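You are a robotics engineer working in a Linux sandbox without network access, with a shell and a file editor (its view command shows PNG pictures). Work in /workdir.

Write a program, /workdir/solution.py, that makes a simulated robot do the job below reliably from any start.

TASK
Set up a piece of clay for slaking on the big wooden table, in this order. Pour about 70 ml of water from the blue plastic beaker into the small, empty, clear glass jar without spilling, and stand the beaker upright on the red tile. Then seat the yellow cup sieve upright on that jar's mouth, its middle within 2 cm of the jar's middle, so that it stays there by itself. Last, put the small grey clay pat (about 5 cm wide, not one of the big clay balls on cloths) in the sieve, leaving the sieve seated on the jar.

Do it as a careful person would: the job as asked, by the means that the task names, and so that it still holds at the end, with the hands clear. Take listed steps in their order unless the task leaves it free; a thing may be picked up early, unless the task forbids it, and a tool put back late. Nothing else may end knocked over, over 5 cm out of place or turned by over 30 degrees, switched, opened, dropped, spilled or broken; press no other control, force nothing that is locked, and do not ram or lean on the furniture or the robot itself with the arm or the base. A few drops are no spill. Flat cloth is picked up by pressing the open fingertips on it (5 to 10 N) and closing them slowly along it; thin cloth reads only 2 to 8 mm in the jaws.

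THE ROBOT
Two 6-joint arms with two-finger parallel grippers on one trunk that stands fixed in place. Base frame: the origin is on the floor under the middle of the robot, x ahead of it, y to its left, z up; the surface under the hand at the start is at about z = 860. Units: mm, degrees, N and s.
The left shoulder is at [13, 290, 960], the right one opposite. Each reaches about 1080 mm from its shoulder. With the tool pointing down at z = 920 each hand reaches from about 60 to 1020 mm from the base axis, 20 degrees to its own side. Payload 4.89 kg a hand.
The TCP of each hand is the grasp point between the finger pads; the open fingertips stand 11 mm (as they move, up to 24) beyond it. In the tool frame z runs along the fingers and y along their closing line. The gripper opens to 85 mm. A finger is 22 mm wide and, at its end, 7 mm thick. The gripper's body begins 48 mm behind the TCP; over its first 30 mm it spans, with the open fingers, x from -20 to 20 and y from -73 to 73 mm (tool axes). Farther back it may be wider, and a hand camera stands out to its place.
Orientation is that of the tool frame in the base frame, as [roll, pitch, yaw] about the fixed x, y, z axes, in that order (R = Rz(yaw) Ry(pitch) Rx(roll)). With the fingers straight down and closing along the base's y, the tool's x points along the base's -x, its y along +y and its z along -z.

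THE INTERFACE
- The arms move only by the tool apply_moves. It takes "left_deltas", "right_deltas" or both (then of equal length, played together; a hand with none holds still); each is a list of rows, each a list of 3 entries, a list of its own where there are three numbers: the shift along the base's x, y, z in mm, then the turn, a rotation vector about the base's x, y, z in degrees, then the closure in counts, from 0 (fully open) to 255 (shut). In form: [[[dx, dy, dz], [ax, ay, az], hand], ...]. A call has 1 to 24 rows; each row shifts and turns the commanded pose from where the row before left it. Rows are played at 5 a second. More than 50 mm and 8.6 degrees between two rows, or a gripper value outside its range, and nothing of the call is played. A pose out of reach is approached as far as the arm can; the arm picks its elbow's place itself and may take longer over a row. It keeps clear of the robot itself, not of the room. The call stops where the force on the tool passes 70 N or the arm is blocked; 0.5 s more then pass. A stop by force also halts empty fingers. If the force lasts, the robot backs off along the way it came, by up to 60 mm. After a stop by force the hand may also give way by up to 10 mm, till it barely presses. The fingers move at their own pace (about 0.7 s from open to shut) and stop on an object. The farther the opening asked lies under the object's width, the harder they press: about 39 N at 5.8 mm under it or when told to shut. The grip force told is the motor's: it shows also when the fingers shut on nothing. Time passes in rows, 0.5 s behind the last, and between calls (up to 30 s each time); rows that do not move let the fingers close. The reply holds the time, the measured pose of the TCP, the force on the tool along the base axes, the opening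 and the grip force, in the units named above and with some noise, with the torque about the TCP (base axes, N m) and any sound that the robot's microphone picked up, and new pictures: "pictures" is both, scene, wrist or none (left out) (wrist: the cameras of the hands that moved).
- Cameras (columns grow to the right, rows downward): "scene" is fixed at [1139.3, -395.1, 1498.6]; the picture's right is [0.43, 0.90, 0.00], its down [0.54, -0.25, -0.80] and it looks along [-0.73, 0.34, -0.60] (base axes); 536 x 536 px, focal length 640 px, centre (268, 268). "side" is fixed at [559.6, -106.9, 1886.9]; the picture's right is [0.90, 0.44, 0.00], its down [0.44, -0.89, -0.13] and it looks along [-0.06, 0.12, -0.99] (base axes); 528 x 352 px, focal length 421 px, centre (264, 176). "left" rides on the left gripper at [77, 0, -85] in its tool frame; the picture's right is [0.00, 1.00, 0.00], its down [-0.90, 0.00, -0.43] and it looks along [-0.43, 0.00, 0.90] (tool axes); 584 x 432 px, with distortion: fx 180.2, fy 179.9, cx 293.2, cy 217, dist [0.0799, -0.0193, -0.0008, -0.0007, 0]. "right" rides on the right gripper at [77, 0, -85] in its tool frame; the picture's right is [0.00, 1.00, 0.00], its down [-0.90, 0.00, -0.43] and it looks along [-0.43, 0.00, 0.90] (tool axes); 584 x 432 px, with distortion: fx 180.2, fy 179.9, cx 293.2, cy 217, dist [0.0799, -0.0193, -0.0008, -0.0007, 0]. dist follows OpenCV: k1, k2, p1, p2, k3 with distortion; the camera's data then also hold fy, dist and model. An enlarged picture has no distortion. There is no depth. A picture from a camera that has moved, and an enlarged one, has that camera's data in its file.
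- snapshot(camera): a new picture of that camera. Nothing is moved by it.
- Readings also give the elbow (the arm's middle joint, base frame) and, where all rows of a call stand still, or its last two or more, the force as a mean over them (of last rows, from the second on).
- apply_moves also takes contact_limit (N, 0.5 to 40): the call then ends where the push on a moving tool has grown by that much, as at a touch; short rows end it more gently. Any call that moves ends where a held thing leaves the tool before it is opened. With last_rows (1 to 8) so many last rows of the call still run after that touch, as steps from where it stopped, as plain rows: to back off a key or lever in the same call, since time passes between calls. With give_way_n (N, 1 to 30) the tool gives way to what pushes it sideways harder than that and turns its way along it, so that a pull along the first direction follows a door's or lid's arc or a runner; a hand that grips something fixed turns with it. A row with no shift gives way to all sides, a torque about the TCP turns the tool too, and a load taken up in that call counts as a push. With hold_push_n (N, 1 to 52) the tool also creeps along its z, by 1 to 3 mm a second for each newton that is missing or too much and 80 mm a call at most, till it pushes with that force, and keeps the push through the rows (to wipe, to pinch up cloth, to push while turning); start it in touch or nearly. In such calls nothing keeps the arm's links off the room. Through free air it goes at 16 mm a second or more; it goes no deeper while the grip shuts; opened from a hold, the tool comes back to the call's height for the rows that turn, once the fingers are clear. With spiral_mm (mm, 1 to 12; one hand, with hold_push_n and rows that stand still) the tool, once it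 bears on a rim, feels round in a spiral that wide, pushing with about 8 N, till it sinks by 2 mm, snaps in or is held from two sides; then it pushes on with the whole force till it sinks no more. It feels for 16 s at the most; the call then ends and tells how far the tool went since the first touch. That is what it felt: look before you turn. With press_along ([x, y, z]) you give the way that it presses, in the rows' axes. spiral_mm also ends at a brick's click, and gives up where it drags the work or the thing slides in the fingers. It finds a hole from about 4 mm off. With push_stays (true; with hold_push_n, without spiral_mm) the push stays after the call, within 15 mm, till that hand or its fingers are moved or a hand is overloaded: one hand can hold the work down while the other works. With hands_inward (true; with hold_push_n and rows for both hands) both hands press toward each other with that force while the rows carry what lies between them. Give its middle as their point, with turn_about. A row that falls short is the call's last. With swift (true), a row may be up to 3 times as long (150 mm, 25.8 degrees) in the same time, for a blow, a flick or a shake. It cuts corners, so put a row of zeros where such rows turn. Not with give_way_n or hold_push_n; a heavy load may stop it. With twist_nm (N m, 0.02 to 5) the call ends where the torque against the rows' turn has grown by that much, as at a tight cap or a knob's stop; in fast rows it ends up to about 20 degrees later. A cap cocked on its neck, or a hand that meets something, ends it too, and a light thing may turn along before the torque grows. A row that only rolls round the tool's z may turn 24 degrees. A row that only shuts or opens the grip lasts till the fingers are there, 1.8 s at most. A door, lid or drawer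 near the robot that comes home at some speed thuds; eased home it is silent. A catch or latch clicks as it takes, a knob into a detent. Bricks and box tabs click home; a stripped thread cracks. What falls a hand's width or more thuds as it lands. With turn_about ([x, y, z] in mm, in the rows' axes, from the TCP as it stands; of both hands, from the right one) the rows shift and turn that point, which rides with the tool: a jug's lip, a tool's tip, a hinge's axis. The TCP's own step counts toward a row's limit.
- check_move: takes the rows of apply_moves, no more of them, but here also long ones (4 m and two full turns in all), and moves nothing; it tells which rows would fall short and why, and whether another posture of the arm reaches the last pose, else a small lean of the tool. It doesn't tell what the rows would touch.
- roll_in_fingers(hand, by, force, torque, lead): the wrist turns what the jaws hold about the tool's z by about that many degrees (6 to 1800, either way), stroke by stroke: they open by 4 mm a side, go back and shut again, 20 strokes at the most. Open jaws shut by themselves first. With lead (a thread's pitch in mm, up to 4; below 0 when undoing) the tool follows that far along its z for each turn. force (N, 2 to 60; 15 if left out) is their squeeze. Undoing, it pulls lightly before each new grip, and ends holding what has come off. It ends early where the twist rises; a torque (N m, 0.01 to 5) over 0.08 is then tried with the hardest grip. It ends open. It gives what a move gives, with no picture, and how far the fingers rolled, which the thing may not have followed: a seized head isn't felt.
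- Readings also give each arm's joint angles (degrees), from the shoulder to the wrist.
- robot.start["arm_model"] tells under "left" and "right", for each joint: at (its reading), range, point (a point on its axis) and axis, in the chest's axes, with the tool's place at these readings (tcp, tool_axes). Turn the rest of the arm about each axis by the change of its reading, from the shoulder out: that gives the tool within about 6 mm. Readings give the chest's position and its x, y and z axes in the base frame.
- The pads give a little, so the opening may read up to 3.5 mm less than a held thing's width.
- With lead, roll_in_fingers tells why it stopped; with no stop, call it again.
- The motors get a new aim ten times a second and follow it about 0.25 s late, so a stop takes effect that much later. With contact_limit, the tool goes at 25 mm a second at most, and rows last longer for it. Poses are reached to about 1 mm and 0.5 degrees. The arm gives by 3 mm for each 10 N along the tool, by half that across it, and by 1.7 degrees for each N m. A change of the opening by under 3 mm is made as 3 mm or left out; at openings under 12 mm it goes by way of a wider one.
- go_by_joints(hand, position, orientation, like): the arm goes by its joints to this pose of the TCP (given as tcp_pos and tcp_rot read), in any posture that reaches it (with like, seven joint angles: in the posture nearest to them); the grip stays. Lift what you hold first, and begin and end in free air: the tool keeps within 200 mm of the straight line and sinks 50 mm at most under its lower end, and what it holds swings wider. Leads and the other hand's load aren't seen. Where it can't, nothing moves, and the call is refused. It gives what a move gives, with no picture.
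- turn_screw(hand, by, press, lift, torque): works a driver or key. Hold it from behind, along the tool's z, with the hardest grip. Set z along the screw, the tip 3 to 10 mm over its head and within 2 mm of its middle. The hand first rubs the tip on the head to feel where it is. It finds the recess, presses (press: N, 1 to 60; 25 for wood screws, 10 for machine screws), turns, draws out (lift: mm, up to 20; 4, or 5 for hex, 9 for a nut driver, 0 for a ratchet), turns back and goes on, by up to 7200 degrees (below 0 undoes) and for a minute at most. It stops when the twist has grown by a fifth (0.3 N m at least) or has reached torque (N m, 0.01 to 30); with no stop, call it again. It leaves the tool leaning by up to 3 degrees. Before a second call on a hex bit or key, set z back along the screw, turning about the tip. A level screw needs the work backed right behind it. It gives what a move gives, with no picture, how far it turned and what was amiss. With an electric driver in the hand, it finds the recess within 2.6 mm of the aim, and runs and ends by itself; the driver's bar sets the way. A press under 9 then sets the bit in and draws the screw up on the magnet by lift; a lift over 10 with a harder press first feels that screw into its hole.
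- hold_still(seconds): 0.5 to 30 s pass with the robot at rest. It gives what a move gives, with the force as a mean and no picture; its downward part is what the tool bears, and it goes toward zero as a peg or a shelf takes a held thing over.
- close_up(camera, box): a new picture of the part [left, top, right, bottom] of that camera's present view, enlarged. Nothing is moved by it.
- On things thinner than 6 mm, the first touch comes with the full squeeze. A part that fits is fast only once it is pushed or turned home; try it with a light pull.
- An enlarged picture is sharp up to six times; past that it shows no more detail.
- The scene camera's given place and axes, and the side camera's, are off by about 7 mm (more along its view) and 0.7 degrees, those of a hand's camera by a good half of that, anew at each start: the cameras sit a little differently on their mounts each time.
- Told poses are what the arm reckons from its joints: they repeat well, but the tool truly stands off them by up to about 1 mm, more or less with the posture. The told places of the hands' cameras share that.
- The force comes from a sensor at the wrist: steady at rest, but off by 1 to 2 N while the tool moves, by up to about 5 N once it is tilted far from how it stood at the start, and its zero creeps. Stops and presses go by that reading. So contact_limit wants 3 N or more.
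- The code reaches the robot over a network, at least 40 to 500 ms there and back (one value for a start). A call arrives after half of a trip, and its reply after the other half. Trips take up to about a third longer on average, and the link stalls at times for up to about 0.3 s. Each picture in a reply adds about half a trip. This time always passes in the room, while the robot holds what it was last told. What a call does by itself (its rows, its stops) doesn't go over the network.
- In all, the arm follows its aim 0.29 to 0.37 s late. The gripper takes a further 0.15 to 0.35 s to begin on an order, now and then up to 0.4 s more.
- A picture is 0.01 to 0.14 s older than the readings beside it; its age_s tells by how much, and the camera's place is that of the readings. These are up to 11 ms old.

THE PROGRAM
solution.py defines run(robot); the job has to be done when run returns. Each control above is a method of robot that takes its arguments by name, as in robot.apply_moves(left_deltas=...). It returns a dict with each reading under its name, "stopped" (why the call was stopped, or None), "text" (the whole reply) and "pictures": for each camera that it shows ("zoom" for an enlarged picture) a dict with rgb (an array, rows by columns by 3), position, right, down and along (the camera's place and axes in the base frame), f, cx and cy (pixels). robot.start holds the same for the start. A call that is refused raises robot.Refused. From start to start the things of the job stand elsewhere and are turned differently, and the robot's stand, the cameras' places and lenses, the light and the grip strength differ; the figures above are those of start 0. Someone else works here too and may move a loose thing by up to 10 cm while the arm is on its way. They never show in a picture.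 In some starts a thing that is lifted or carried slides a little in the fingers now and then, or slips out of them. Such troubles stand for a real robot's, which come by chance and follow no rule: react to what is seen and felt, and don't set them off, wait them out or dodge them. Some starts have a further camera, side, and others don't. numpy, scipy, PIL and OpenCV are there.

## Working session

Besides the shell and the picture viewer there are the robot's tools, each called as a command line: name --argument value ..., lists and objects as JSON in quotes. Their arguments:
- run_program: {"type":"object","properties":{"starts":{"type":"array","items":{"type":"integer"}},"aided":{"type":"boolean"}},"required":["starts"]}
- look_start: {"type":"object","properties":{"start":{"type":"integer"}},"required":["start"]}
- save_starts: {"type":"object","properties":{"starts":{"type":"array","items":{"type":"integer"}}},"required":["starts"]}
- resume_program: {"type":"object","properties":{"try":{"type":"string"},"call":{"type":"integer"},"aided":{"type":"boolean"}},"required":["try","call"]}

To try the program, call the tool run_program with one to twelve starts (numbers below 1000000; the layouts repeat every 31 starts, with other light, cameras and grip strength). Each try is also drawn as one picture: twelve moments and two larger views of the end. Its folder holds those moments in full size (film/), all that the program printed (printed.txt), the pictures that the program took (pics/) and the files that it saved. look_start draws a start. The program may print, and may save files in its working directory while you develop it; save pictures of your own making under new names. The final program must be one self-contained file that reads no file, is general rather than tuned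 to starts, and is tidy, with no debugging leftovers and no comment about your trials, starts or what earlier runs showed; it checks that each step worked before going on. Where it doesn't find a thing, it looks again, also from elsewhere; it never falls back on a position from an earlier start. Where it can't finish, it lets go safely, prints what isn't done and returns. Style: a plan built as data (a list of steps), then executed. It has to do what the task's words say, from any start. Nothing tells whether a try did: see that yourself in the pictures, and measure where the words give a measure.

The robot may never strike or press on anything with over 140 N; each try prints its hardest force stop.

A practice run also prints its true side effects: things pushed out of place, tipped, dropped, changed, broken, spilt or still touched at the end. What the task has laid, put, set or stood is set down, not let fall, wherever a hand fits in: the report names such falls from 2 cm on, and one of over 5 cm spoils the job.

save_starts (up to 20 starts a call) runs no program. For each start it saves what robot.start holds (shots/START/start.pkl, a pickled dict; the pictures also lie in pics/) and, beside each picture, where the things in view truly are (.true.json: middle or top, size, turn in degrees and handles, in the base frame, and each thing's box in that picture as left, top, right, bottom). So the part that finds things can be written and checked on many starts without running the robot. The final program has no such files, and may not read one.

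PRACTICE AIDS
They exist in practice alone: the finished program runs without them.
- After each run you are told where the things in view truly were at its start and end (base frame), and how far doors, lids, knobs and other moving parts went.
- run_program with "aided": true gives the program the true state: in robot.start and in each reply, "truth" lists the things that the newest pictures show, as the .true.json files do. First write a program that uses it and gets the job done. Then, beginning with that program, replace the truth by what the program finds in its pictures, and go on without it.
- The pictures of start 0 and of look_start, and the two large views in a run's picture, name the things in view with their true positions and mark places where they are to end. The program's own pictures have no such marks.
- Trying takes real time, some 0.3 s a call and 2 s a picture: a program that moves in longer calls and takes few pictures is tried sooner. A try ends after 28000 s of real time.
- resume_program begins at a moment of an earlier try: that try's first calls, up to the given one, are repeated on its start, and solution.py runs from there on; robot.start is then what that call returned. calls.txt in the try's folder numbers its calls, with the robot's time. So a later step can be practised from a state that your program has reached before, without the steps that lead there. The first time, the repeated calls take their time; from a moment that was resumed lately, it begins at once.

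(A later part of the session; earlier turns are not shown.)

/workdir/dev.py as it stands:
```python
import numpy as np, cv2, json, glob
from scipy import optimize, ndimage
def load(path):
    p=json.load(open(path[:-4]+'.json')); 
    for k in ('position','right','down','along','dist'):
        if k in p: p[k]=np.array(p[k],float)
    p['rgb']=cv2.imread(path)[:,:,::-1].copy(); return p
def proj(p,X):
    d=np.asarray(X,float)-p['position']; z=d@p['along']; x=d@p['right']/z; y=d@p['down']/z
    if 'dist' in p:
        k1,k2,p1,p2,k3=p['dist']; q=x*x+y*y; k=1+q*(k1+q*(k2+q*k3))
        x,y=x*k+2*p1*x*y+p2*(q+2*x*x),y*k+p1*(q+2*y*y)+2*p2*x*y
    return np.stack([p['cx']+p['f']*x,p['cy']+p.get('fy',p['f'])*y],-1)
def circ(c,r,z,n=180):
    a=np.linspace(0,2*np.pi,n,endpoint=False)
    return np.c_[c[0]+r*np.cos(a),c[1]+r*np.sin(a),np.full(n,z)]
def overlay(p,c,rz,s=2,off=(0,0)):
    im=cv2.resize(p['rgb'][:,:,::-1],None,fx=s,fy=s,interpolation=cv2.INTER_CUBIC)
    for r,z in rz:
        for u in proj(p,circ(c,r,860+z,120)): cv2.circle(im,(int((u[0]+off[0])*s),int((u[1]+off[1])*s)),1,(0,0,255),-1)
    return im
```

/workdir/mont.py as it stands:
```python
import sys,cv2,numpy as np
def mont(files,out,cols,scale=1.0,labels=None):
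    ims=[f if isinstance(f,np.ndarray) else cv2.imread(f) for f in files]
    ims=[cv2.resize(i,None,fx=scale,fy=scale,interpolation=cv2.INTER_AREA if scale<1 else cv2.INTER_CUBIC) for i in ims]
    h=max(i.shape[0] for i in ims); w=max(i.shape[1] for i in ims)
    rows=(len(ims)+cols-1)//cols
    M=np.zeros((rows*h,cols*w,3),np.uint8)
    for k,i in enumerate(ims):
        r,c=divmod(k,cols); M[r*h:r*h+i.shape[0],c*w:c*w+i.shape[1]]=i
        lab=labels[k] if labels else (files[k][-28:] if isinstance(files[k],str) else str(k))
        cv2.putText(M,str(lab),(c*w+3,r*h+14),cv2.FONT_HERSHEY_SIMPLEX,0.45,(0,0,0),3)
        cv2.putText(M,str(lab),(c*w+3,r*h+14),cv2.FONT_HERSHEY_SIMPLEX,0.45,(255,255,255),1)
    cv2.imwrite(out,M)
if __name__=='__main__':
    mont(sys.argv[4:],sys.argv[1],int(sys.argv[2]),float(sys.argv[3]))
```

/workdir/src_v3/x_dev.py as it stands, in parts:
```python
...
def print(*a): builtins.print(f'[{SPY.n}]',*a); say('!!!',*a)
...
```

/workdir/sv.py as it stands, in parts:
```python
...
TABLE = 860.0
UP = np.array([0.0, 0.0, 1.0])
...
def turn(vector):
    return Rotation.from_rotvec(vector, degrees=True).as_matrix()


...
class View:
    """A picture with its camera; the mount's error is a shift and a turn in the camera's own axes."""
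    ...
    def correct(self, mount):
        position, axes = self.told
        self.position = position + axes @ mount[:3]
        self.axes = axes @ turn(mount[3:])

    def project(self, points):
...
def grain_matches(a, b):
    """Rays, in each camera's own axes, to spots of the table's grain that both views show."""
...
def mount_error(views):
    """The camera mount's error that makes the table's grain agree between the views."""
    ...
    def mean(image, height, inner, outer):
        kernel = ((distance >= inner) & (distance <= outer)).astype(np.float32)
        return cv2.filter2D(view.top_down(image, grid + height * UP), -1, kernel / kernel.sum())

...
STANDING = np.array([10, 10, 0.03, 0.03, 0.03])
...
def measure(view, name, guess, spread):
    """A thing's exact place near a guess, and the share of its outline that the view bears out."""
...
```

View /tmp/a.png

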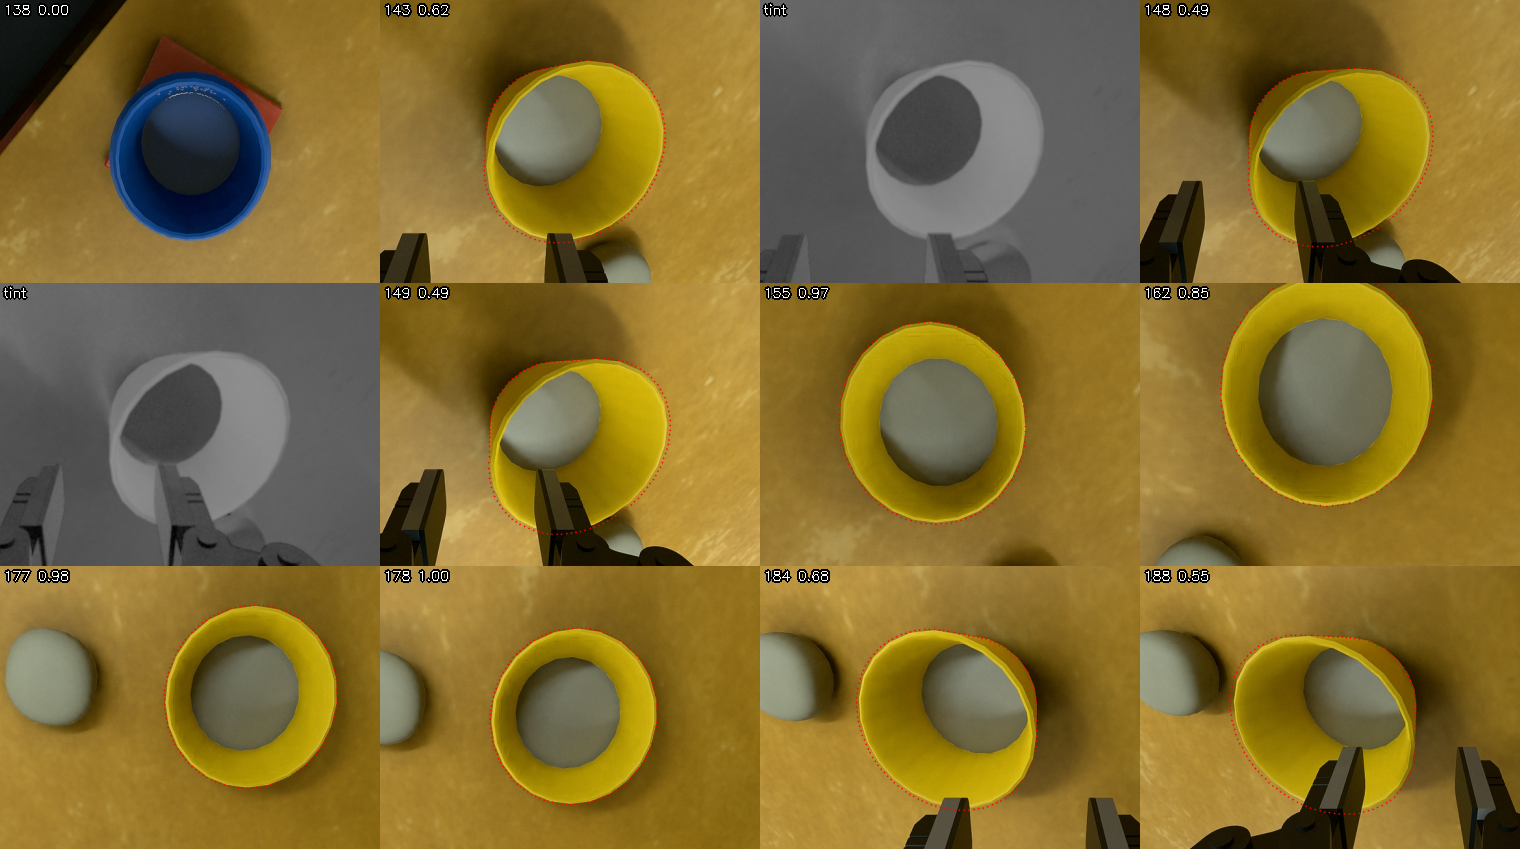

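```bash
cd /workdir && cat > t_131b.py <<'EOF'
import sv,sys,glob; from sv import *
from dev import load
from mont import mont
d='runs/027_start131/pics/'
mount=np.load('/tmp/m131.npy')
g=np.array([450,200,TABLE,0,0.])
FREE=np.array([10,10,10,.03,.03])
for n in (143,148,149,155,162,177,178,184,188,189,202,207,221,225,351,355,356):
    v=View(load(d+f'{n:03d}_zoom.png'),mount)
    p,s=measure(v,'sieve',g,FREE)
    print(n,v.position.round(0),p.round(1),round(s,2))
for n in range(24,48):
    try: v=View(load(d+f'{n:03d}_zoom.png'),mount)
    except Exception: continue
    c=v.position+v.axes[:,2]*(TABLE+20-v.position[2])/v.axes[2,2]
    for name in ('beaker','jar','sieve','pat'):
        p,s=measure(v,name,np.r_[c[:2],TABLE,0,0],STANDING)
        if s>.4:
            q,t=measure(v,name,p,FREE); print(n,name,v.position.round(),p[:3].round(1),round(s,2),q[:3].round(1),round(t,2))
EOF
python3 t_131b.py; python3 - <<'EOF'
import glob,json
for f in glob.glob('/workdir/shots/7/**/*scene*.true.json',recursive=True):
    j=json.load(open(f))
    for v in j.values():
        if isinstance(v,list):
            for x in v:
                if isinstance(x,dict) and any(k in x['name'] for k in ('sieve','jar','beaker','pat','tile','table')): print({k:x[k] for k in x if k!='box'})
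EOF
sed -n '375,470p' /workdir/runs/027_start131/calls.txt | tr '\n' ';'
```

```text
143 [ 338.  191. 1082.] [449.7 199.  855.9  -0.    0. ] 0.96
148 [ 346.  200. 1030.] [450.1 199.4 856.3  -0.    0. ] 0.93
149 [ 346.  200. 1030.] [450.1 199.5 856.3  -0.    0. ] 0.95
155 [ 456.  229. 1238.] [449.8 197.5 856.8   0.    0. ] 0.98
162 [ 445.  191. 1239.] [449.6 197.7 856.8   0.   -0. ] 0.88
177 [ 471.  161. 1212.] [450.1 197.8 857.9  -0.   -0. ] 1.0
178 [ 471.  161. 1212.] [450.  197.8 858.1  -0.   -0. ] 1.0
184 [ 346.  148. 1081.] [449.9 197.8 856.5   0.    0. ] 0.96
188 [ 358.  145. 1028.] [449.9 197.9 856.2  -0.    0. ] 0.94
189 [ 358.  145. 1028.] [449.9 197.9 856.2  -0.    0. ] 0.92
202 [ 345.  148. 1082.] [449.8 197.8 856.5   0.    0. ] 0.95
207 [ 358.  145. 1028.] [449.9 197.8 856.4  -0.    0. ] 0.92
221 [ 346.  148. 1082.] [450.  197.9 856.2   0.    0. ] 0.95
225 [ 357.  144. 1028.] [450.2 198.  856.1  -0.    0. ] 0.92
351 [ 346.  148. 1082.] [449.9 197.8 856.5   0.    0. ] 0.96
355 [ 357.  145. 1027.] [450.  197.8 856.1  -0.    0. ] 0.92
356 [ 357.  145. 1027.] [450.  197.8 856.1  -0.    0. ] 0.93
{'name': 'empty casting beaker', 'centre': [600.0, -118.0, 910.0], 'size': [80.0, 80.0, 100.0], 'yaw': -52.0, 'tilt': 0, 'foot_top_z': [860.0, 960.0]}
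{'name': 'slip jar', 'centre': [806.0, -15.0, 889.0], 'size': [80.0, 78.0, 58.0], 'yaw': 180.0, 'tilt': 0, 'foot_top_z': [860.0, 918.0]}
{'name': 'glazed tile', 'centre': [273.0, 1.0, 864.0], 'size': [90.0, 90.0, 9.0], 'yaw': -163.0, 'tilt': 0, 'foot_top_z': [860.0, 869.0]}
{'name': 'cup sieve', 'centre': [450.0, 200.0, 883.0], 'size': [92.0, 92.0, 46.0], 'yaw': 180.0, 'tilt': 0, 'foot_top_z': [860.0, 906.0]}
{'name': 'clay pat', 'centre': [557.0, 161.0, 874.0], 'size': [51.0, 53.0, 28.0], 'yaw': 154.0, 'tilt': 0, 'foot_top_z': [860.0, 888.0]}
{'name': 'window side turntable plate', 'centre': [578.0, -394.0, 911.0], 'handles': [[578.0, -260.0, 911.0]], 'moves': 'turns', 'axis': [0.0, 0.0, 1.0], 'pivot': [578.0, -394.0, 860.0], 'now': 0.0, 'shut_open': [0.0, 360.0]}
{'name': 'window side turntable', 'centre': [578.0, -394.0, 879.0], 'size': [204.0, 204.0, 38.0], 'yaw': 180.0, 'tilt': 0, 'foot_top_z': [860.0, 898.0]}
375 498.4 s hold_still;376 498.5 s snapshot;377 498.7 s close_up;378 500.4 s apply_moves;379 502.5 s apply_moves;380 504.2 s apply_moves;381 506.0 s apply_moves;382 507.1 s hold_still;383 507.2 s snapshot;384 507.4 s close_up;385 515.6 s apply_moves;386 516.7 s hold_still;387 516.8 s snapshot;388 517.0 s close_up;389 518.3 s hold_still;390 518.4 s snapshot;391 518.6 s close_up;392 519.0 s close_up;393 523.5 s apply_moves;394 524.6 s hold_still;395 524.7 s snapshot;396 524.9 s close_up;397 526.3 s hold_still;398 526.4 s snapshot;399 526.5 s close_up;400 526.8 s close_up;401 531.9 s apply_moves;402 536.2 s apply_moves;403 540.6 s apply_moves;404 541.7 s hold_still;405 541.8 s snapshot;406 541.9 s close_up;407 543.4 s hold_still;408 543.5 s snapshot;409 543.6 s close_up;410 548.1 s apply_moves;411 551.9 s apply_moves;412 553.0 s hold_still;413 553.1 s snapshot;414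 553.3 s close_up;415 554.7 s hold_still;416 554.8 s snapshot;417 555.0 s close_up;418 556.5 s apply_moves;419 560.1 s apply_moves;420 563.5 s apply_moves;421 565.5 s apply_moves;422 568.3 s apply_moves;423 570.8 s apply_moves;424 571.9 s hold_still;425 572.0 s snapshot;426 572.1 s close_up;427 575.8 s apply_moves;428 578.0 s apply_moves;429 579.1 s hold_still;430 579.2 s snapshot;431 579.3 s close_up;432 581.8 s apply_moves;433 583.0 s hold_still;434 583.0 s snapshot;435 583.2 s close_up;436 584.9 s apply_moves;437 587.0 s apply_moves;438 589.7 s apply_moves;439 591.5 s apply_moves;440 592.6 s hold_still;441 592.6 s snapshot;442 598.0 s apply_moves;443 599.1 s hold_still;444 599.2 s snapshot;445 600.4 s hold_still;446 600.4 s snapshot;447 600.6 s close_up;448 604.4 s apply_moves;449 605.5 s hold_still;450 605.6 s snapshot;451 606.8 s hold_still;452 606.9 s snapshot;453 607.0 s close_up;454 608.7 s apply_moves;455 613.0 s apply_moves;456 614.8 s apply_moves;457 618.2 s apply_moves;458 620.4 s apply_moves;459 621.4 s hold_still;460 621.5 s snapshot;461 621.7 s close_up;462 623.7 s apply_moves;463 624.8 s hold_still;464 624.9 s snapshot;465 625.0 s close_up;466 629.4 s apply_moves;467 630.5 s hold_still;468 630.6 s snapshot;469 630.8 s close_up;
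```

```bash
cd /workdir && d=runs/027_start131/pics; python3 mont.py /tmp/b.png 4 0.65 $(for n in 364 368 371 372 376 379 380 385 388 392 395 403; do echo $d/${n}_zoom.png; done); for n in 364 368 371 372 376 379 380 385 388 392 395 403 416 421 428 432 435 441 444 451 454 460 463 472; do python3 -c "
import json;p=json.load(open('$d/${n}_zoom.json'));print($n,p['position'],p['along'],round(p['f']))"; done
```

```text
364 [368.9, 139.5, 1005.2] [0.3115, 0.3588, -0.88] 484
368 [586.5, 19.2, 1010.6] [0.3834, 0.2936, -0.8757] 517
371 [586.5, 19.2, 1010.6] [0.3834, 0.2936, -0.8757] 540
372 [586.5, 19.2, 1010.6] [0.3834, 0.2935, -0.8757] 536
376 [665.5, -188.4, 1011.5] [-0.0643, 0.4771, -0.8765] 524
379 [665.5, -188.4, 1011.5] [-0.0643, 0.4771, -0.8765] 543
380 [665.5, -188.4, 1011.5] [-0.0643, 0.4771, -0.8765] 536
385 [795.5, 15.9, 1040.7] [-0.4365, 0.185, -0.8805] 537
388 [795.5, 15.9, 1040.7] [-0.4365, 0.185, -0.8805] 389
392 [891.5, -77.2, 1078.6] [-0.4741, 0.1801, -0.8619] 541
395 [891.5, -77.2, 1078.5] [-0.4741, 0.1801, -0.8619] 667
403 [891.7, -77.1, 1077.1] [-0.477, 0.1831, -0.8596] 537
416 [747.7, -172.5, 1080.7] [-0.0843, 0.4661, -0.8807] 653
421 [735.9, -172.3, 1027.6] [-0.0885, 0.4654, -0.8807] 522
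428 [724.4, -169.1, 1005.2] [-0.0855, 0.4679, -0.8796] 485
432 [659.3, -113.4, 1008.1] [0.4443, -0.1732, -0.8789] 499
435 [659.2, -113.4, 1008.1] [0.4443, -0.1732, -0.8789] 423
441 [648.0, 61.3, 1009.0] [0.0785, -0.4685, -0.88] 509
444 [648.0, 61.3, 1009.0] [0.0785, -0.4685, -0.88] 428
451 [800.1, -70.1, 1038.5] [-0.4726, -0.0681, -0.8787] 518
454 [800.1, -70.1, 1038.5] [-0.4725, -0.0681, -0.8787] 336
460 [766.7, -108.3, 1082.7] [0.3023, 0.3758, -0.876] 524
463 [766.7, -108.3, 1082.8] [0.3024, 0.3758, -0.876] 673
472 [701.5, -77.7, 1247.3] [0.559, 0.3245, -0.763] 879
```

View /tmp/b.png

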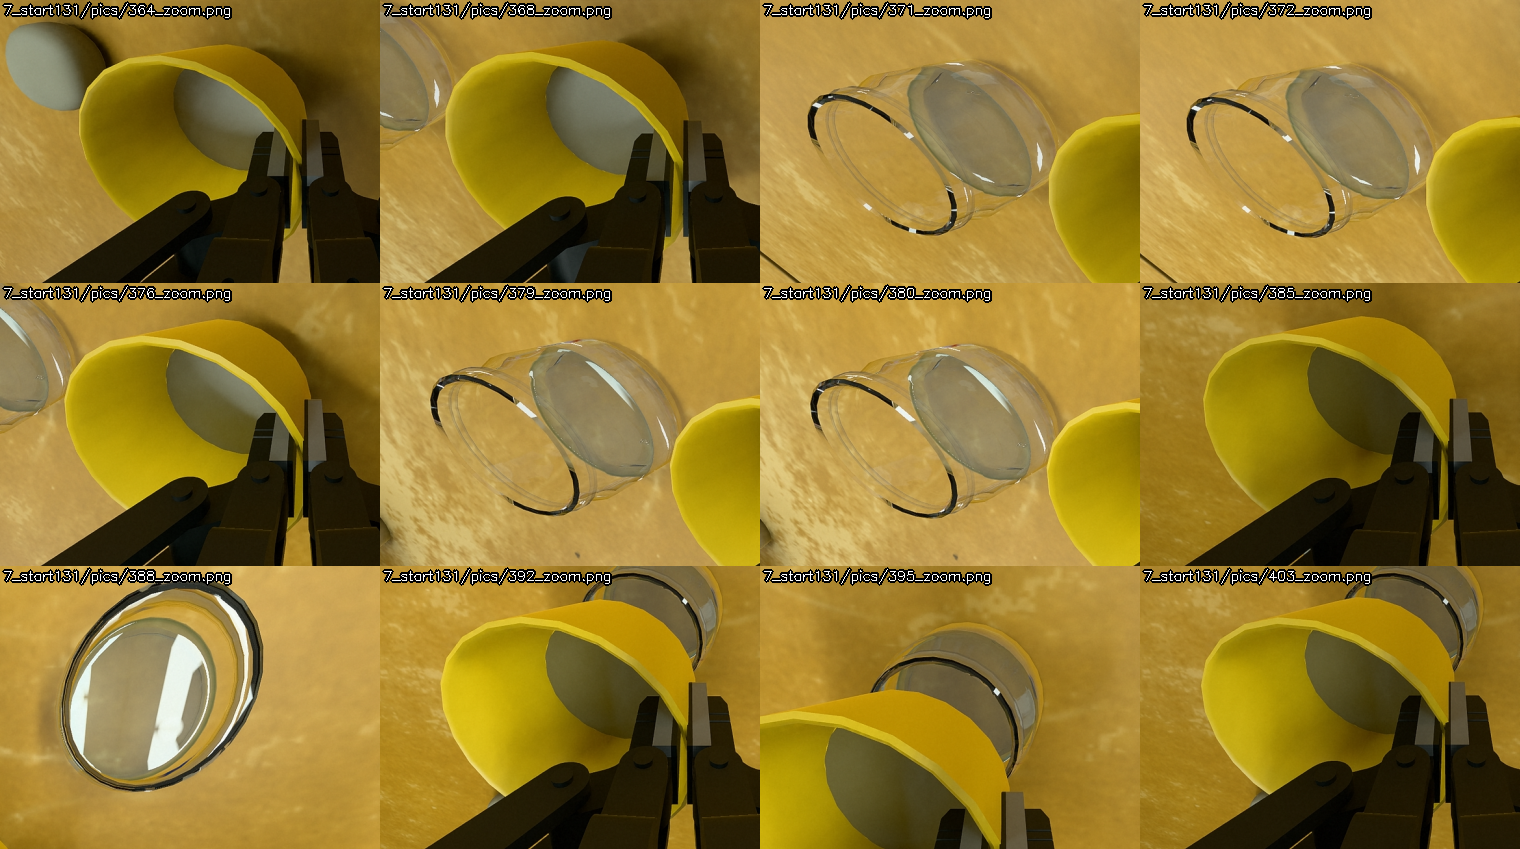

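```bash
cd /workdir && cat > t_cal.py <<'EOF'
"""calibration residual: the height at which the standing sieve fits in the close approach views"""
import sv,sys,glob,json,pickle; from sv import *
from dev import load
from multiprocessing import Pool
FREE=np.array([10,10,10,.03,.03])
def truth(n,key):
    for f in glob.glob(f'shots/{n%31}/**/*.true.json',recursive=True):
        for v in json.load(open(f)).values():
            if isinstance(v,list):
                for x in v:
                    if isinstance(x,dict) and key in x['name']: return np.array(x['centre'])
def one(d):
    n=int(d.split('start')[1])
    fs=sorted(glob.glob(d+'/pics/*_right.png'))[1:6]
    views=[View(load(f),np.zeros(6)) for f in fs]
    mount,m=mount_error(views)
    g=np.r_[truth(n,'cup sieve')[:2],TABLE,0,0]
    out=[]
    for f in sorted(glob.glob(d+'/pics/*_zoom.png')):
        j=json.load(open(f[:-4]+'.json'))
        if not 1018<j['position'][2]<1090 or np.linalg.norm(np.array(j['position'][:2])-g[:2])>140: continue
        v=View(load(f),mount); h,w=v.rgb.shape[:2]
        if np.linalg.norm(v.project(g[None,:3]+23*UP)[0]-[w/2,h/2])>60: continue
        p,s=measure(v,'sieve',g,FREE)
        if s>.8: out.append((f,p,s,measure(v,'sieve',g,STANDING)[1]))
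        if len(out)==2: break
    return d,mount,m,g,out
if __name__=='__main__':
    ds=[d for g in sys.argv[1:] for d in sorted(glob.glob(g))]
    res=Pool(4).map(one,ds)
    pickle.dump(res,open('/tmp/cal.pkl','wb'))
    for d,mount,m,g,out in res:
        print(d[5:],mount.round(2),m,' | '.join(f"{(p-g)[:3].round(1)} {s:.2f} {t:.2f}" for f,p,s,t in out))
EOF
nproc; time python3 t_cal.py 'runs/018*' 'runs/026*' 'runs/027*' 'runs/025*'
```

```text
2
018_start100 [-4.21 -2.16 -9.4  -0.04  0.15  0.31] 1007 [ 0.7 -1.5  0.6] 0.96 0.97 | [ 0.8 -1.4  0.3] 0.95 0.95
018_start101 [-4.04  0.22  1.44 -0.29 -0.18  0.05] 1341 [ 0.1  0.5 -1.1] 0.96 0.96 | [-0.2  0.5 -1.6] 0.91 0.91
018_start102 [ 0.93  4.33 -5.56  0.43  0.26  0.3 ] 984 [-0.3 -1.6 -1.8] 0.93 0.78
018_start103 [-2.32  0.67  0.65  0.02  0.13  0.34] 1106 [-0.5 -0.8  0.7] 0.85 0.87
018_start104 [-1.67  4.85 -2.85  0.52 -0.11  0.56] 1209 [-1.4 -0.3 -0.7] 0.96 0.96 | [-1.1 -0.4 -1. ] 0.88 0.85
018_start105 [-0.05  2.06  1.96 -0.19  0.38  0.31] 1346 [ 0.1 -0.6 -0.8] 0.94 0.96 | [-0.2 -0.7 -1.2] 0.85 0.84
018_start106 [-0.98  1.33 -3.26 -0.16 -0.05 -0.45] 1438 [-1.4 -0.1 -0.2] 0.91 0.90 | [-1.6 -0.1 -0.6] 0.90 0.89
018_start107 [-1.45 -3.03  5.45 -0.33  0.19 -0.19] 1535 [ 0.2 -0.1 -0.1] 0.99 0.99 | [ 0.3 -0.2 -1. ] 0.88 0.83
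018_start108 [ 0.83 -3.13 -4.7  -0.   -0.04  0.21] 967 [-0.4 -0.8 -0.2] 0.93 0.93 | [-0.4 -0.4 -0.8] 0.89 0.91
018_start109 [ 2.5   0.68 -1.76 -0.15 -0.15  0.2 ] 1463 [-0.4  1.4 -0.9] 0.96 0.96
018_start110 [ 0.24 -2.17  2.4  -0.32 -0.07 -0.03] 1110 [-0.3  0.2 -1.6] 1.00 0.97 | [-0.1  0.2 -1.5] 0.88 0.90
018_start111 [ 1.01 -1.34 -0.84  0.65  0.04  0.47] 948 [ 0.3 -0.5  0. ] 0.88 0.86
026_start112 [-1.36 -2.   -1.86 -0.18 -0.52 -0.03] 1135 [-1.6 -0.8 -2.7] 0.82 0.72
026_start113 [-2.13 -0.41  0.44  0.11  0.33  0.41] 1223 [-0.9 -0.5 -1.1] 0.96 0.93 | [-0.7 -0.3 -1. ] 0.88 0.88
026_start114 [-2.94 -0.85 -4.44  0.13  0.3   0.2 ] 1189 [ 1.4 -1.3  0.7] 0.85 0.89
026_start115 [-1.32  2.19 -6.42  0.25  0.08 -0.06] 1102 [-0.9 -0.9 -1. ] 0.96 0.96 | [-0.7 -0.9 -1. ] 0.93 0.90
026_start116 [-1.36 -1.38  0.58  0.26  0.11 -0.12] 1333 [-0.4  0.3  0.1] 0.96 0.96 | [-0.4  0.2 -0.3] 0.91 0.91
026_start117 [ 0.36  3.88 -2.2   0.2  -0.15 -0.44] 949 [-0.9  0.4 -1. ] 0.95 0.95 | [-0.9  0.3 -1.4] 0.89 0.83
026_start118 [-0.76 -1.1   2.56 -0.07 -0.07  0.06] 1213 [-0.4 -0.2 -1.1] 0.99 0.97 | [-0.5 -0.4 -1.4] 0.91 0.90
026_start119 [-1.93  4.76  4.5   0.12 -0.05 -0.26] 1164 [-0.2 -1.1 -0.6] 0.92 0.93 | [-0.4 -0.8 -1.2] 0.93 0.92
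026_start120 [ 0.16 -2.32 -3.38  0.3  -0.05 -0.3 ] 868 [-0.5 -0.4 -1.5] 0.97 0.98 | [-0.3 -0.2 -1.5] 0.86 0.86
026_start121 [-2.79  1.09 -1.37  0.21  0.27  0.03] 827 [ 0.3  0.8 -0.9] 0.95 0.97
026_start122 [-1.46 -2.55 -2.69 -0.14  0.37 -0.51] 1529 [-1.4 -0.2 -1.5] 1.00 1.00 | [-1.1 -0.  -1.5] 0.88 0.81
026_start123 [-1.94 -1.66  2.01 -0.6  -0.12 -0.37] 967 
027_start124 [-3.35  3.   -4.13  0.    0.3  -0.31] 1111 
027_start125 [ 3.2   5.02  6.16 -0.2   0.08  0.06] 1073 [-0.6  0.9 -0.9] 0.95 0.95 | [-0.5  1.  -1.2] 0.94 0.95
027_start126 [ 2.86  2.04  1.61 -0.24 -0.36 -0.11] 1083 [-0.6 -0.9 -1.7] 0.86 0.82
027_start127 [ 4.18  4.    9.4   0.04 -0.33  0.16] 1064 [-0.2  0.7 -0.4] 0.95 0.95 | [-0.2  0.4 -0.6] 0.86 0.88
027_start128 [-0.72  0.53  3.71 -0.03  0.04  0.45] 1066 
027_start129 [ 2.44 -0.43 -1.52 -0.16 -0.04  0.2 ] 1138 [ 0.4  0.9 -0.6] 1.00 1.00 | [ 0.5  0.5 -1. ] 0.91 0.92
027_start130 [-1.47 -0.59 -1.03  0.32 -0.04 -0.33] 1095 [ 0.6 -0.2 -0.4] 0.82 0.84 | [ 0.4 -0.  -0.5] 0.85 0.85
027_start131 [ 2.3   2.35 -0.43 -0.05  0.1  -0.09] 1050 [-0.3 -1.  -4.1] 0.96 0.62 | [ 0.1 -0.6 -3.7] 0.93 0.49
027_start132 [-0.87  0.54 -1.19  0.08 -0.23  0.15] 1342 [-0.   1.6  0.5] 0.94 0.94 | [-0.1  1.8  0.1] 0.92 0.92
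027_start135 [ 0.43  0.2   3.64  0.56 -0.21 -0.29] 1241 [ 0.6 -0.3 -0.4] 0.96 0.97 | [ 0.3 -0.5 -1.3] 0.86 0.84
027_start137 [ 1.63  2.55 -1.31  0.1  -0.41  0.03] 1506 [ 0.4 -0.6 -0.6] 0.86 0.87
027_start139 [ 1.03  0.91 -6.39  0.54 -0.03  0.37] 980 [ 2.1 -2.2  0.4] 0.85 0.83
025_start100 [-3.9  -1.77 -9.38  0.02  0.12  0.34] 1023 [ 0.6 -1.1  0.5] 0.96 0.96 | [ 0.7 -1.1  0.1] 0.93 0.93
025_start101 [-4.04 -0.12  1.52 -0.33 -0.18  0.01] 1322 [-0.1  0.5 -1.4] 0.96 0.96 | [-0.4  0.5 -1.7] 0.91 0.93
025_start103 [-2.53  0.56  0.7   0.    0.13  0.35] 1109 [-1.4 -0.5 -0.6] 0.96 0.96 | [-1.3 -0.8 -1.3] 0.91 0.89
025_start2 [-1.51 -0.45  4.82  0.36 -0.37  0.24] 1035 
025_start20 [ 1.47  1.96  6.37 -0.09  0.36 -0.14] 1322 [-0.1 -0.9 -0.6] 0.91 0.91 | [-0.2 -0.6 -1.1] 0.88 0.88
025_start26 [ 1.58 -2.99 -2.8   0.51  0.51 -0.45] 672 [ 1.1 -0.8  0. ] 0.97 0.97 | [ 1.  -0.4 -0.8] 0.92 0.91
025_start46 [ 0.29  0.44 -1.79 -0.22  0.12  0.05] 883 [-0.1 -0.1 -0.3] 0.95 0.95 | [ 0.1 -0.3 -0.8] 0.91 0.91
025_start51 [ 3.12  1.76  2.61  0.35  0.35 -0.34] 1181 [-0.6 -1.4 -0.9] 0.84 0.86
025_start52 [-3.62 -1.36  3.89  0.03 -0.23  0.13] 1193 
025_start53 [-5.43  1.5  -3.93  0.28 -0.34  0.14] 846 [-0.7 -0.5 -0.4] 0.81 0.82
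025_start54 [ 2.01 -2.7  -6.59 -0.26  0.   -0.24] 1340 [ 0.1  0.9 -0.1] 0.95 0.95 | [ 0.2  0.8 -0.8] 0.91 0.93
025_start55 [-0.41 -3.62  5.54  0.19  0.19  0.24] 931 [-1.2 -1.5 -1.2] 1.00 1.00 | [-1.4 -1.2 -1.5] 0.88 0.82
real	0m47.606s
user	1m22.766s
sys	0m11.317s
```

```bash
cd /workdir && cat > t_cal2.py <<'EOF'
"""cache grain matches and sieve views; try calibration variants"""
import sv,sys,glob,json,pickle,os; from sv import *
from dev import load
from multiprocessing import Pool
def prep(d):
    fs=sorted(glob.glob(d+'/pics/*_right.png'))[1:6]
    views=[View(load(f),np.zeros(6)) for f in fs]
    pairs=[(i,j,grain_matches(views[i],views[j])) for i,j in itertools.combinations(range(5),2)]
    return [v.told for v in views],pairs
if __name__=='__main__':
    res=pickle.load(open('/tmp/cal.pkl','rb'))
    if not os.path.exists('/tmp/cal2.pkl'): pickle.dump(Pool(2).map(prep,[r[0] for r in res]),open('/tmp/cal2.pkl','wb'))
    pre=pickle.load(open('/tmp/cal2.pkl','rb'))
    def solve(told,pairs,st,sr,sm=1.5):
        def misfit(x):
            mount=x[:6]; e=x[6:].reshape(5,6)
            P=[p+a@mount[:3]+st*k[:3] for (p,a),k in zip(told,e)]
            A=[a@turn(mount[3:]+sr*k[3:]) for (p,a),k in zip(told,e)]
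            parts=[mount[:3]/3.5,mount[3:]/.35,x[6:]]
            for i,j,rays in pairs:
                s=[]
                for k,ray in ((i,rays[:,0]),(j,rays[:,1])):
                    ray=ray@A[k].T; s.append(P[k][:2]+ray[:,:2]*(TABLE-P[k][2])/ray[:,2:])
                parts.append((s[0]-s[1]).ravel()/sm)
            return np.concatenate(parts)
        r=optimize.least_squares(misfit,np.zeros(36),loss='soft_l1')
        return r.x[:6],np.sqrt(np.median(r.fun[36:]**2))*sm*1.48
    for st,sr in ((0,0),(.5,0),(.5,.05),(.3,.1),(1,.1)):
        E=[];names=[];rms=[]
        for (d,m0,m,g,out),(told,pairs) in zip(res,pre):
            if not out: continue
            f,p,s,t=out[0]
            v=View(load(f),m0); local=(p[:3]+46*UP-v.position)@v.axes
            mount,r=solve(told,pairs,st,sr); v.correct(mount); rms.append(r)
            E.append(v.position+v.axes@local-46*UP-g[:3]); names.append(d[5:])
        E=np.array(E); k=names.index('027_start131')
        print(st,sr,'mean',E.mean(0).round(2),'sd',E.std(0).round(2),'131',E[k].round(1),'max',abs(E-E.mean(0)).max(0).round(1),'rms',np.median(rms).round(2),round(rms[k],2))
EOF
time python3 t_cal2.py
```

```text
0 0 mean [-0.2  -0.34 -0.69] sd [0.76 0.83 0.89] 131 [-0.3 -1.  -4.1] max [2.3 1.9 3.4] rms 0.43 0.86
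0.5 0 mean [-0.16 -0.4  -0.81] sd [0.67 0.72 0.86] 131 [-0.3 -1.7 -4.1] max [2.  1.8 3.3] rms 0.35 0.5
0.5 0.05 mean [-0.09 -0.4  -0.88] sd [0.64 0.69 0.72] 131 [-0.1 -1.8 -2.9] max [1.8 1.8 2. ] rms 0.31 0.27
0.3 0.1 mean [-0.09 -0.41 -0.87] sd [0.64 0.69 0.69] 131 [-0.1 -1.8 -2.5] max [1.7 1.8 1.6] rms 0.31 0.26
1 0.1 mean [-0.01 -0.36 -1.23] sd [0.62 0.62 0.73] 131 [ 0.  -1.8 -2.8] max [1.6 1.6 1.7] rms 0.31 0.26
real	1m14.662s
user	2m12.317s
sys	0m13.162s
```

```bash
cd /workdir && cat > t_cal3.py <<'EOF'
import sv,pickle; from sv import *
res=pickle.load(open('/tmp/cal.pkl','rb')); pre=pickle.load(open('/tmp/cal2.pkl','rb'))
np.set_printoptions(suppress=True,linewidth=200)
st,sr,sm=.5,.1,.5
ALL=[]
for (d,m0,m,g,out),(told,pairs) in zip(res,pre):
    def misfit(x):
        mount=x[:6]; e=x[6:].reshape(5,6)
        P=[p+a@mount[:3]+st*k[:3] for (p,a),k in zip(told,e)]
        A=[a@turn(mount[3:]+sr*k[3:]) for (p,a),k in zip(told,e)]
        parts=[mount[:3]/3.5,mount[3:]/.35,x[6:]]
        for i,j,rays in pairs:
            s=[]
            for k,ray in ((i,rays[:,0]),(j,rays[:,1])):
                ray=ray@A[k].T; s.append(P[k][:2]+ray[:,:2]*(TABLE-P[k][2])/ray[:,2:])
            parts.append((s[0]-s[1]).ravel()/sm)
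        return np.concatenate(parts)
    r=optimize.least_squares(misfit,np.zeros(36),loss='soft_l1')
    e=r.x[6:].reshape(5,6)*np.r_[[st]*3,[sr]*3]; ALL.append(e)
    if '131' in d or '112' in d: print(d,r.x[:6].round(2),[(i,j,len(x)) for i,j,x in pairs]); print(e.round(2))
ALL=np.array(ALL); print(ALL.mean(0).round(2)); print(ALL.std(0).round(2))
EOF
python3 t_cal3.py; d=runs/027_start131/pics; for n in 005 009 012 016 020; do cat $d/${n}_right.json | tr -d '\n ' | cut -c1-420; echo; done; head -22 runs/027_start131/calls.txt | tr '\n' ';'
```

```text
runs/026_start112 [-2.67 -0.77 -0.94 -0.11 -0.5   0.03] [(0, 1, 146), (0, 2, 107), (0, 3, 27), (0, 4, 96), (1, 2, 158), (1, 3, 41), (1, 4, 142), (2, 3, 150), (2, 4, 140), (3, 4, 128)]
[[-0.08  0.45  0.1   0.01 -0.09 -0.04]
 [ 0.2  -0.33 -0.22 -0.13 -0.03 -0.  ]
 [ 0.07 -0.11  0.07  0.26  0.   -0.01]
 [-0.09  0.05  0.38  0.04 -0.02 -0.04]
 [-0.08  0.01 -0.34 -0.1   0.24  0.13]]
runs/027_start131 [ 2.11  4.13 -1.45  0.03  0.19 -0.02] [(0, 1, 159), (0, 2, 91), (0, 3, 21), (0, 4, 97), (1, 2, 129), (1, 3, 35), (1, 4, 134), (2, 3, 137), (2, 4, 122), (3, 4, 125)]
[[-0.07  0.28 -0.53 -0.07 -0.1  -0.08]
 [ 0.01 -0.03 -0.36  0.01  0.14  0.07]
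 [ 0.24 -0.06  0.06 -0.03 -0.22 -0.14]
 [-0.13  0.06  0.34 -0.01  0.04  0.04]
 [-0.03 -0.24  0.47  0.32  0.07  0.05]]
[[ 0.01  0.6  -0.09  0.   -0.   -0.  ]
 [ 0.3  -0.17 -0.18 -0.04 -0.01  0.  ]
 [ 0.09 -0.1   0.04  0.01  0.01  0.  ]
 [-0.31 -0.06  0.15  0.04 -0.   -0.01]
 [-0.08 -0.07  0.   -0.02  0.01  0.01]]
[[0.14 0.43 0.21 0.03 0.04 0.02]
 [0.25 0.22 0.21 0.04 0.04 0.02]
 [0.12 0.12 0.13 0.07 0.07 0.04]
 [0.22 0.15 0.16 0.04 0.03 0.02]
 [0.11 0.13 0.19 0.09 0.07 0.04]]
{"position":[393.9,-470.5,1314.0],"right":[0.0024,1.0,0.0026],"down":[0.9017,-0.0034,0.4323],"along":[0.4323,0.0013,-0.9017],"f":180.2,"cx":293.2,"cy":217.0,"fy":179.9,"dist":[0.0799,-0.0193,-0.0008,-0.0007,0],"model":"radial","age_s":0.109}

{"position":[213.2,-29.6,1284.6],"right":[0.0023,1.0,-0.003],"down":[0.9008,-0.0007,0.4343],"along":[0.4343,-0.0037,-0.9008],"f":180.2,"cx":293.2,"cy":217.0,"fy":179.9,"dist":[0.0799,-0.0193,-0.0008,-0.0007,0],"model":"radial","age_s":0.097}

{"position":[599.3,-207.1,1263.9],"right":[-1.0,0.0002,-0.0034],"down":[-0.0012,0.9034,0.4288],"along":[0.0032,0.4288,-0.9034],"f":180.2,"cx":293.2,"cy":217.0,"fy":179.9,"dist":[0.0799,-0.0193,-0.0008,-0.0007,0],"model":"radial","age_s":0.108}

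{"position":[604.8,-101.2,1212.3],"right":[-0.0035,1.0,-0.0036],"down":[0.763,0.005,0.6464],"along":[0.6464,-0.0004,-0.7631],"f":180.2,"cx":293.2,"cy":217.0,"fy":179.9,"dist":[0.0799,-0.0193,-0.0008,-0.0007,0],"model":"radial","age_s":0.095}

{"position":[599.6,96.2,1234.8],"right":[1.0,0.0001,0.0036],"down":[-0.0014,-0.9041,0.4274],"along":[0.0033,-0.4274,-0.9041],"f":180.2,"cx":293.2,"cy":217.0,"fy":179.9,"dist":[0.0799,-0.0193,-0.0008,-0.0007,0],"model":"radial","age_s":0.107}

1 2.9 s apply_moves;2 5.9 s apply_moves;3 7.0 s hold_still;4 7.1 s snapshot;5 10.8 s apply_moves;6 11.9 s hold_still;7 12.0 s snapshot;8 15.6 s apply_moves;9 16.7 s hold_still;10 16.8 s snapshot;11 20.5 s apply_moves;12 21.6 s hold_still;13 21.6 s snapshot;14 25.3 s apply_moves;15 26.4 s hold_still;16 26.5 s snapshot;17 32.5 s apply_moves;18 33.6 s hold_still;19 33.7 s snapshot;20 33.9 s close_up;21 38.4 s apply_moves;22 39.5 s hold_still;
```

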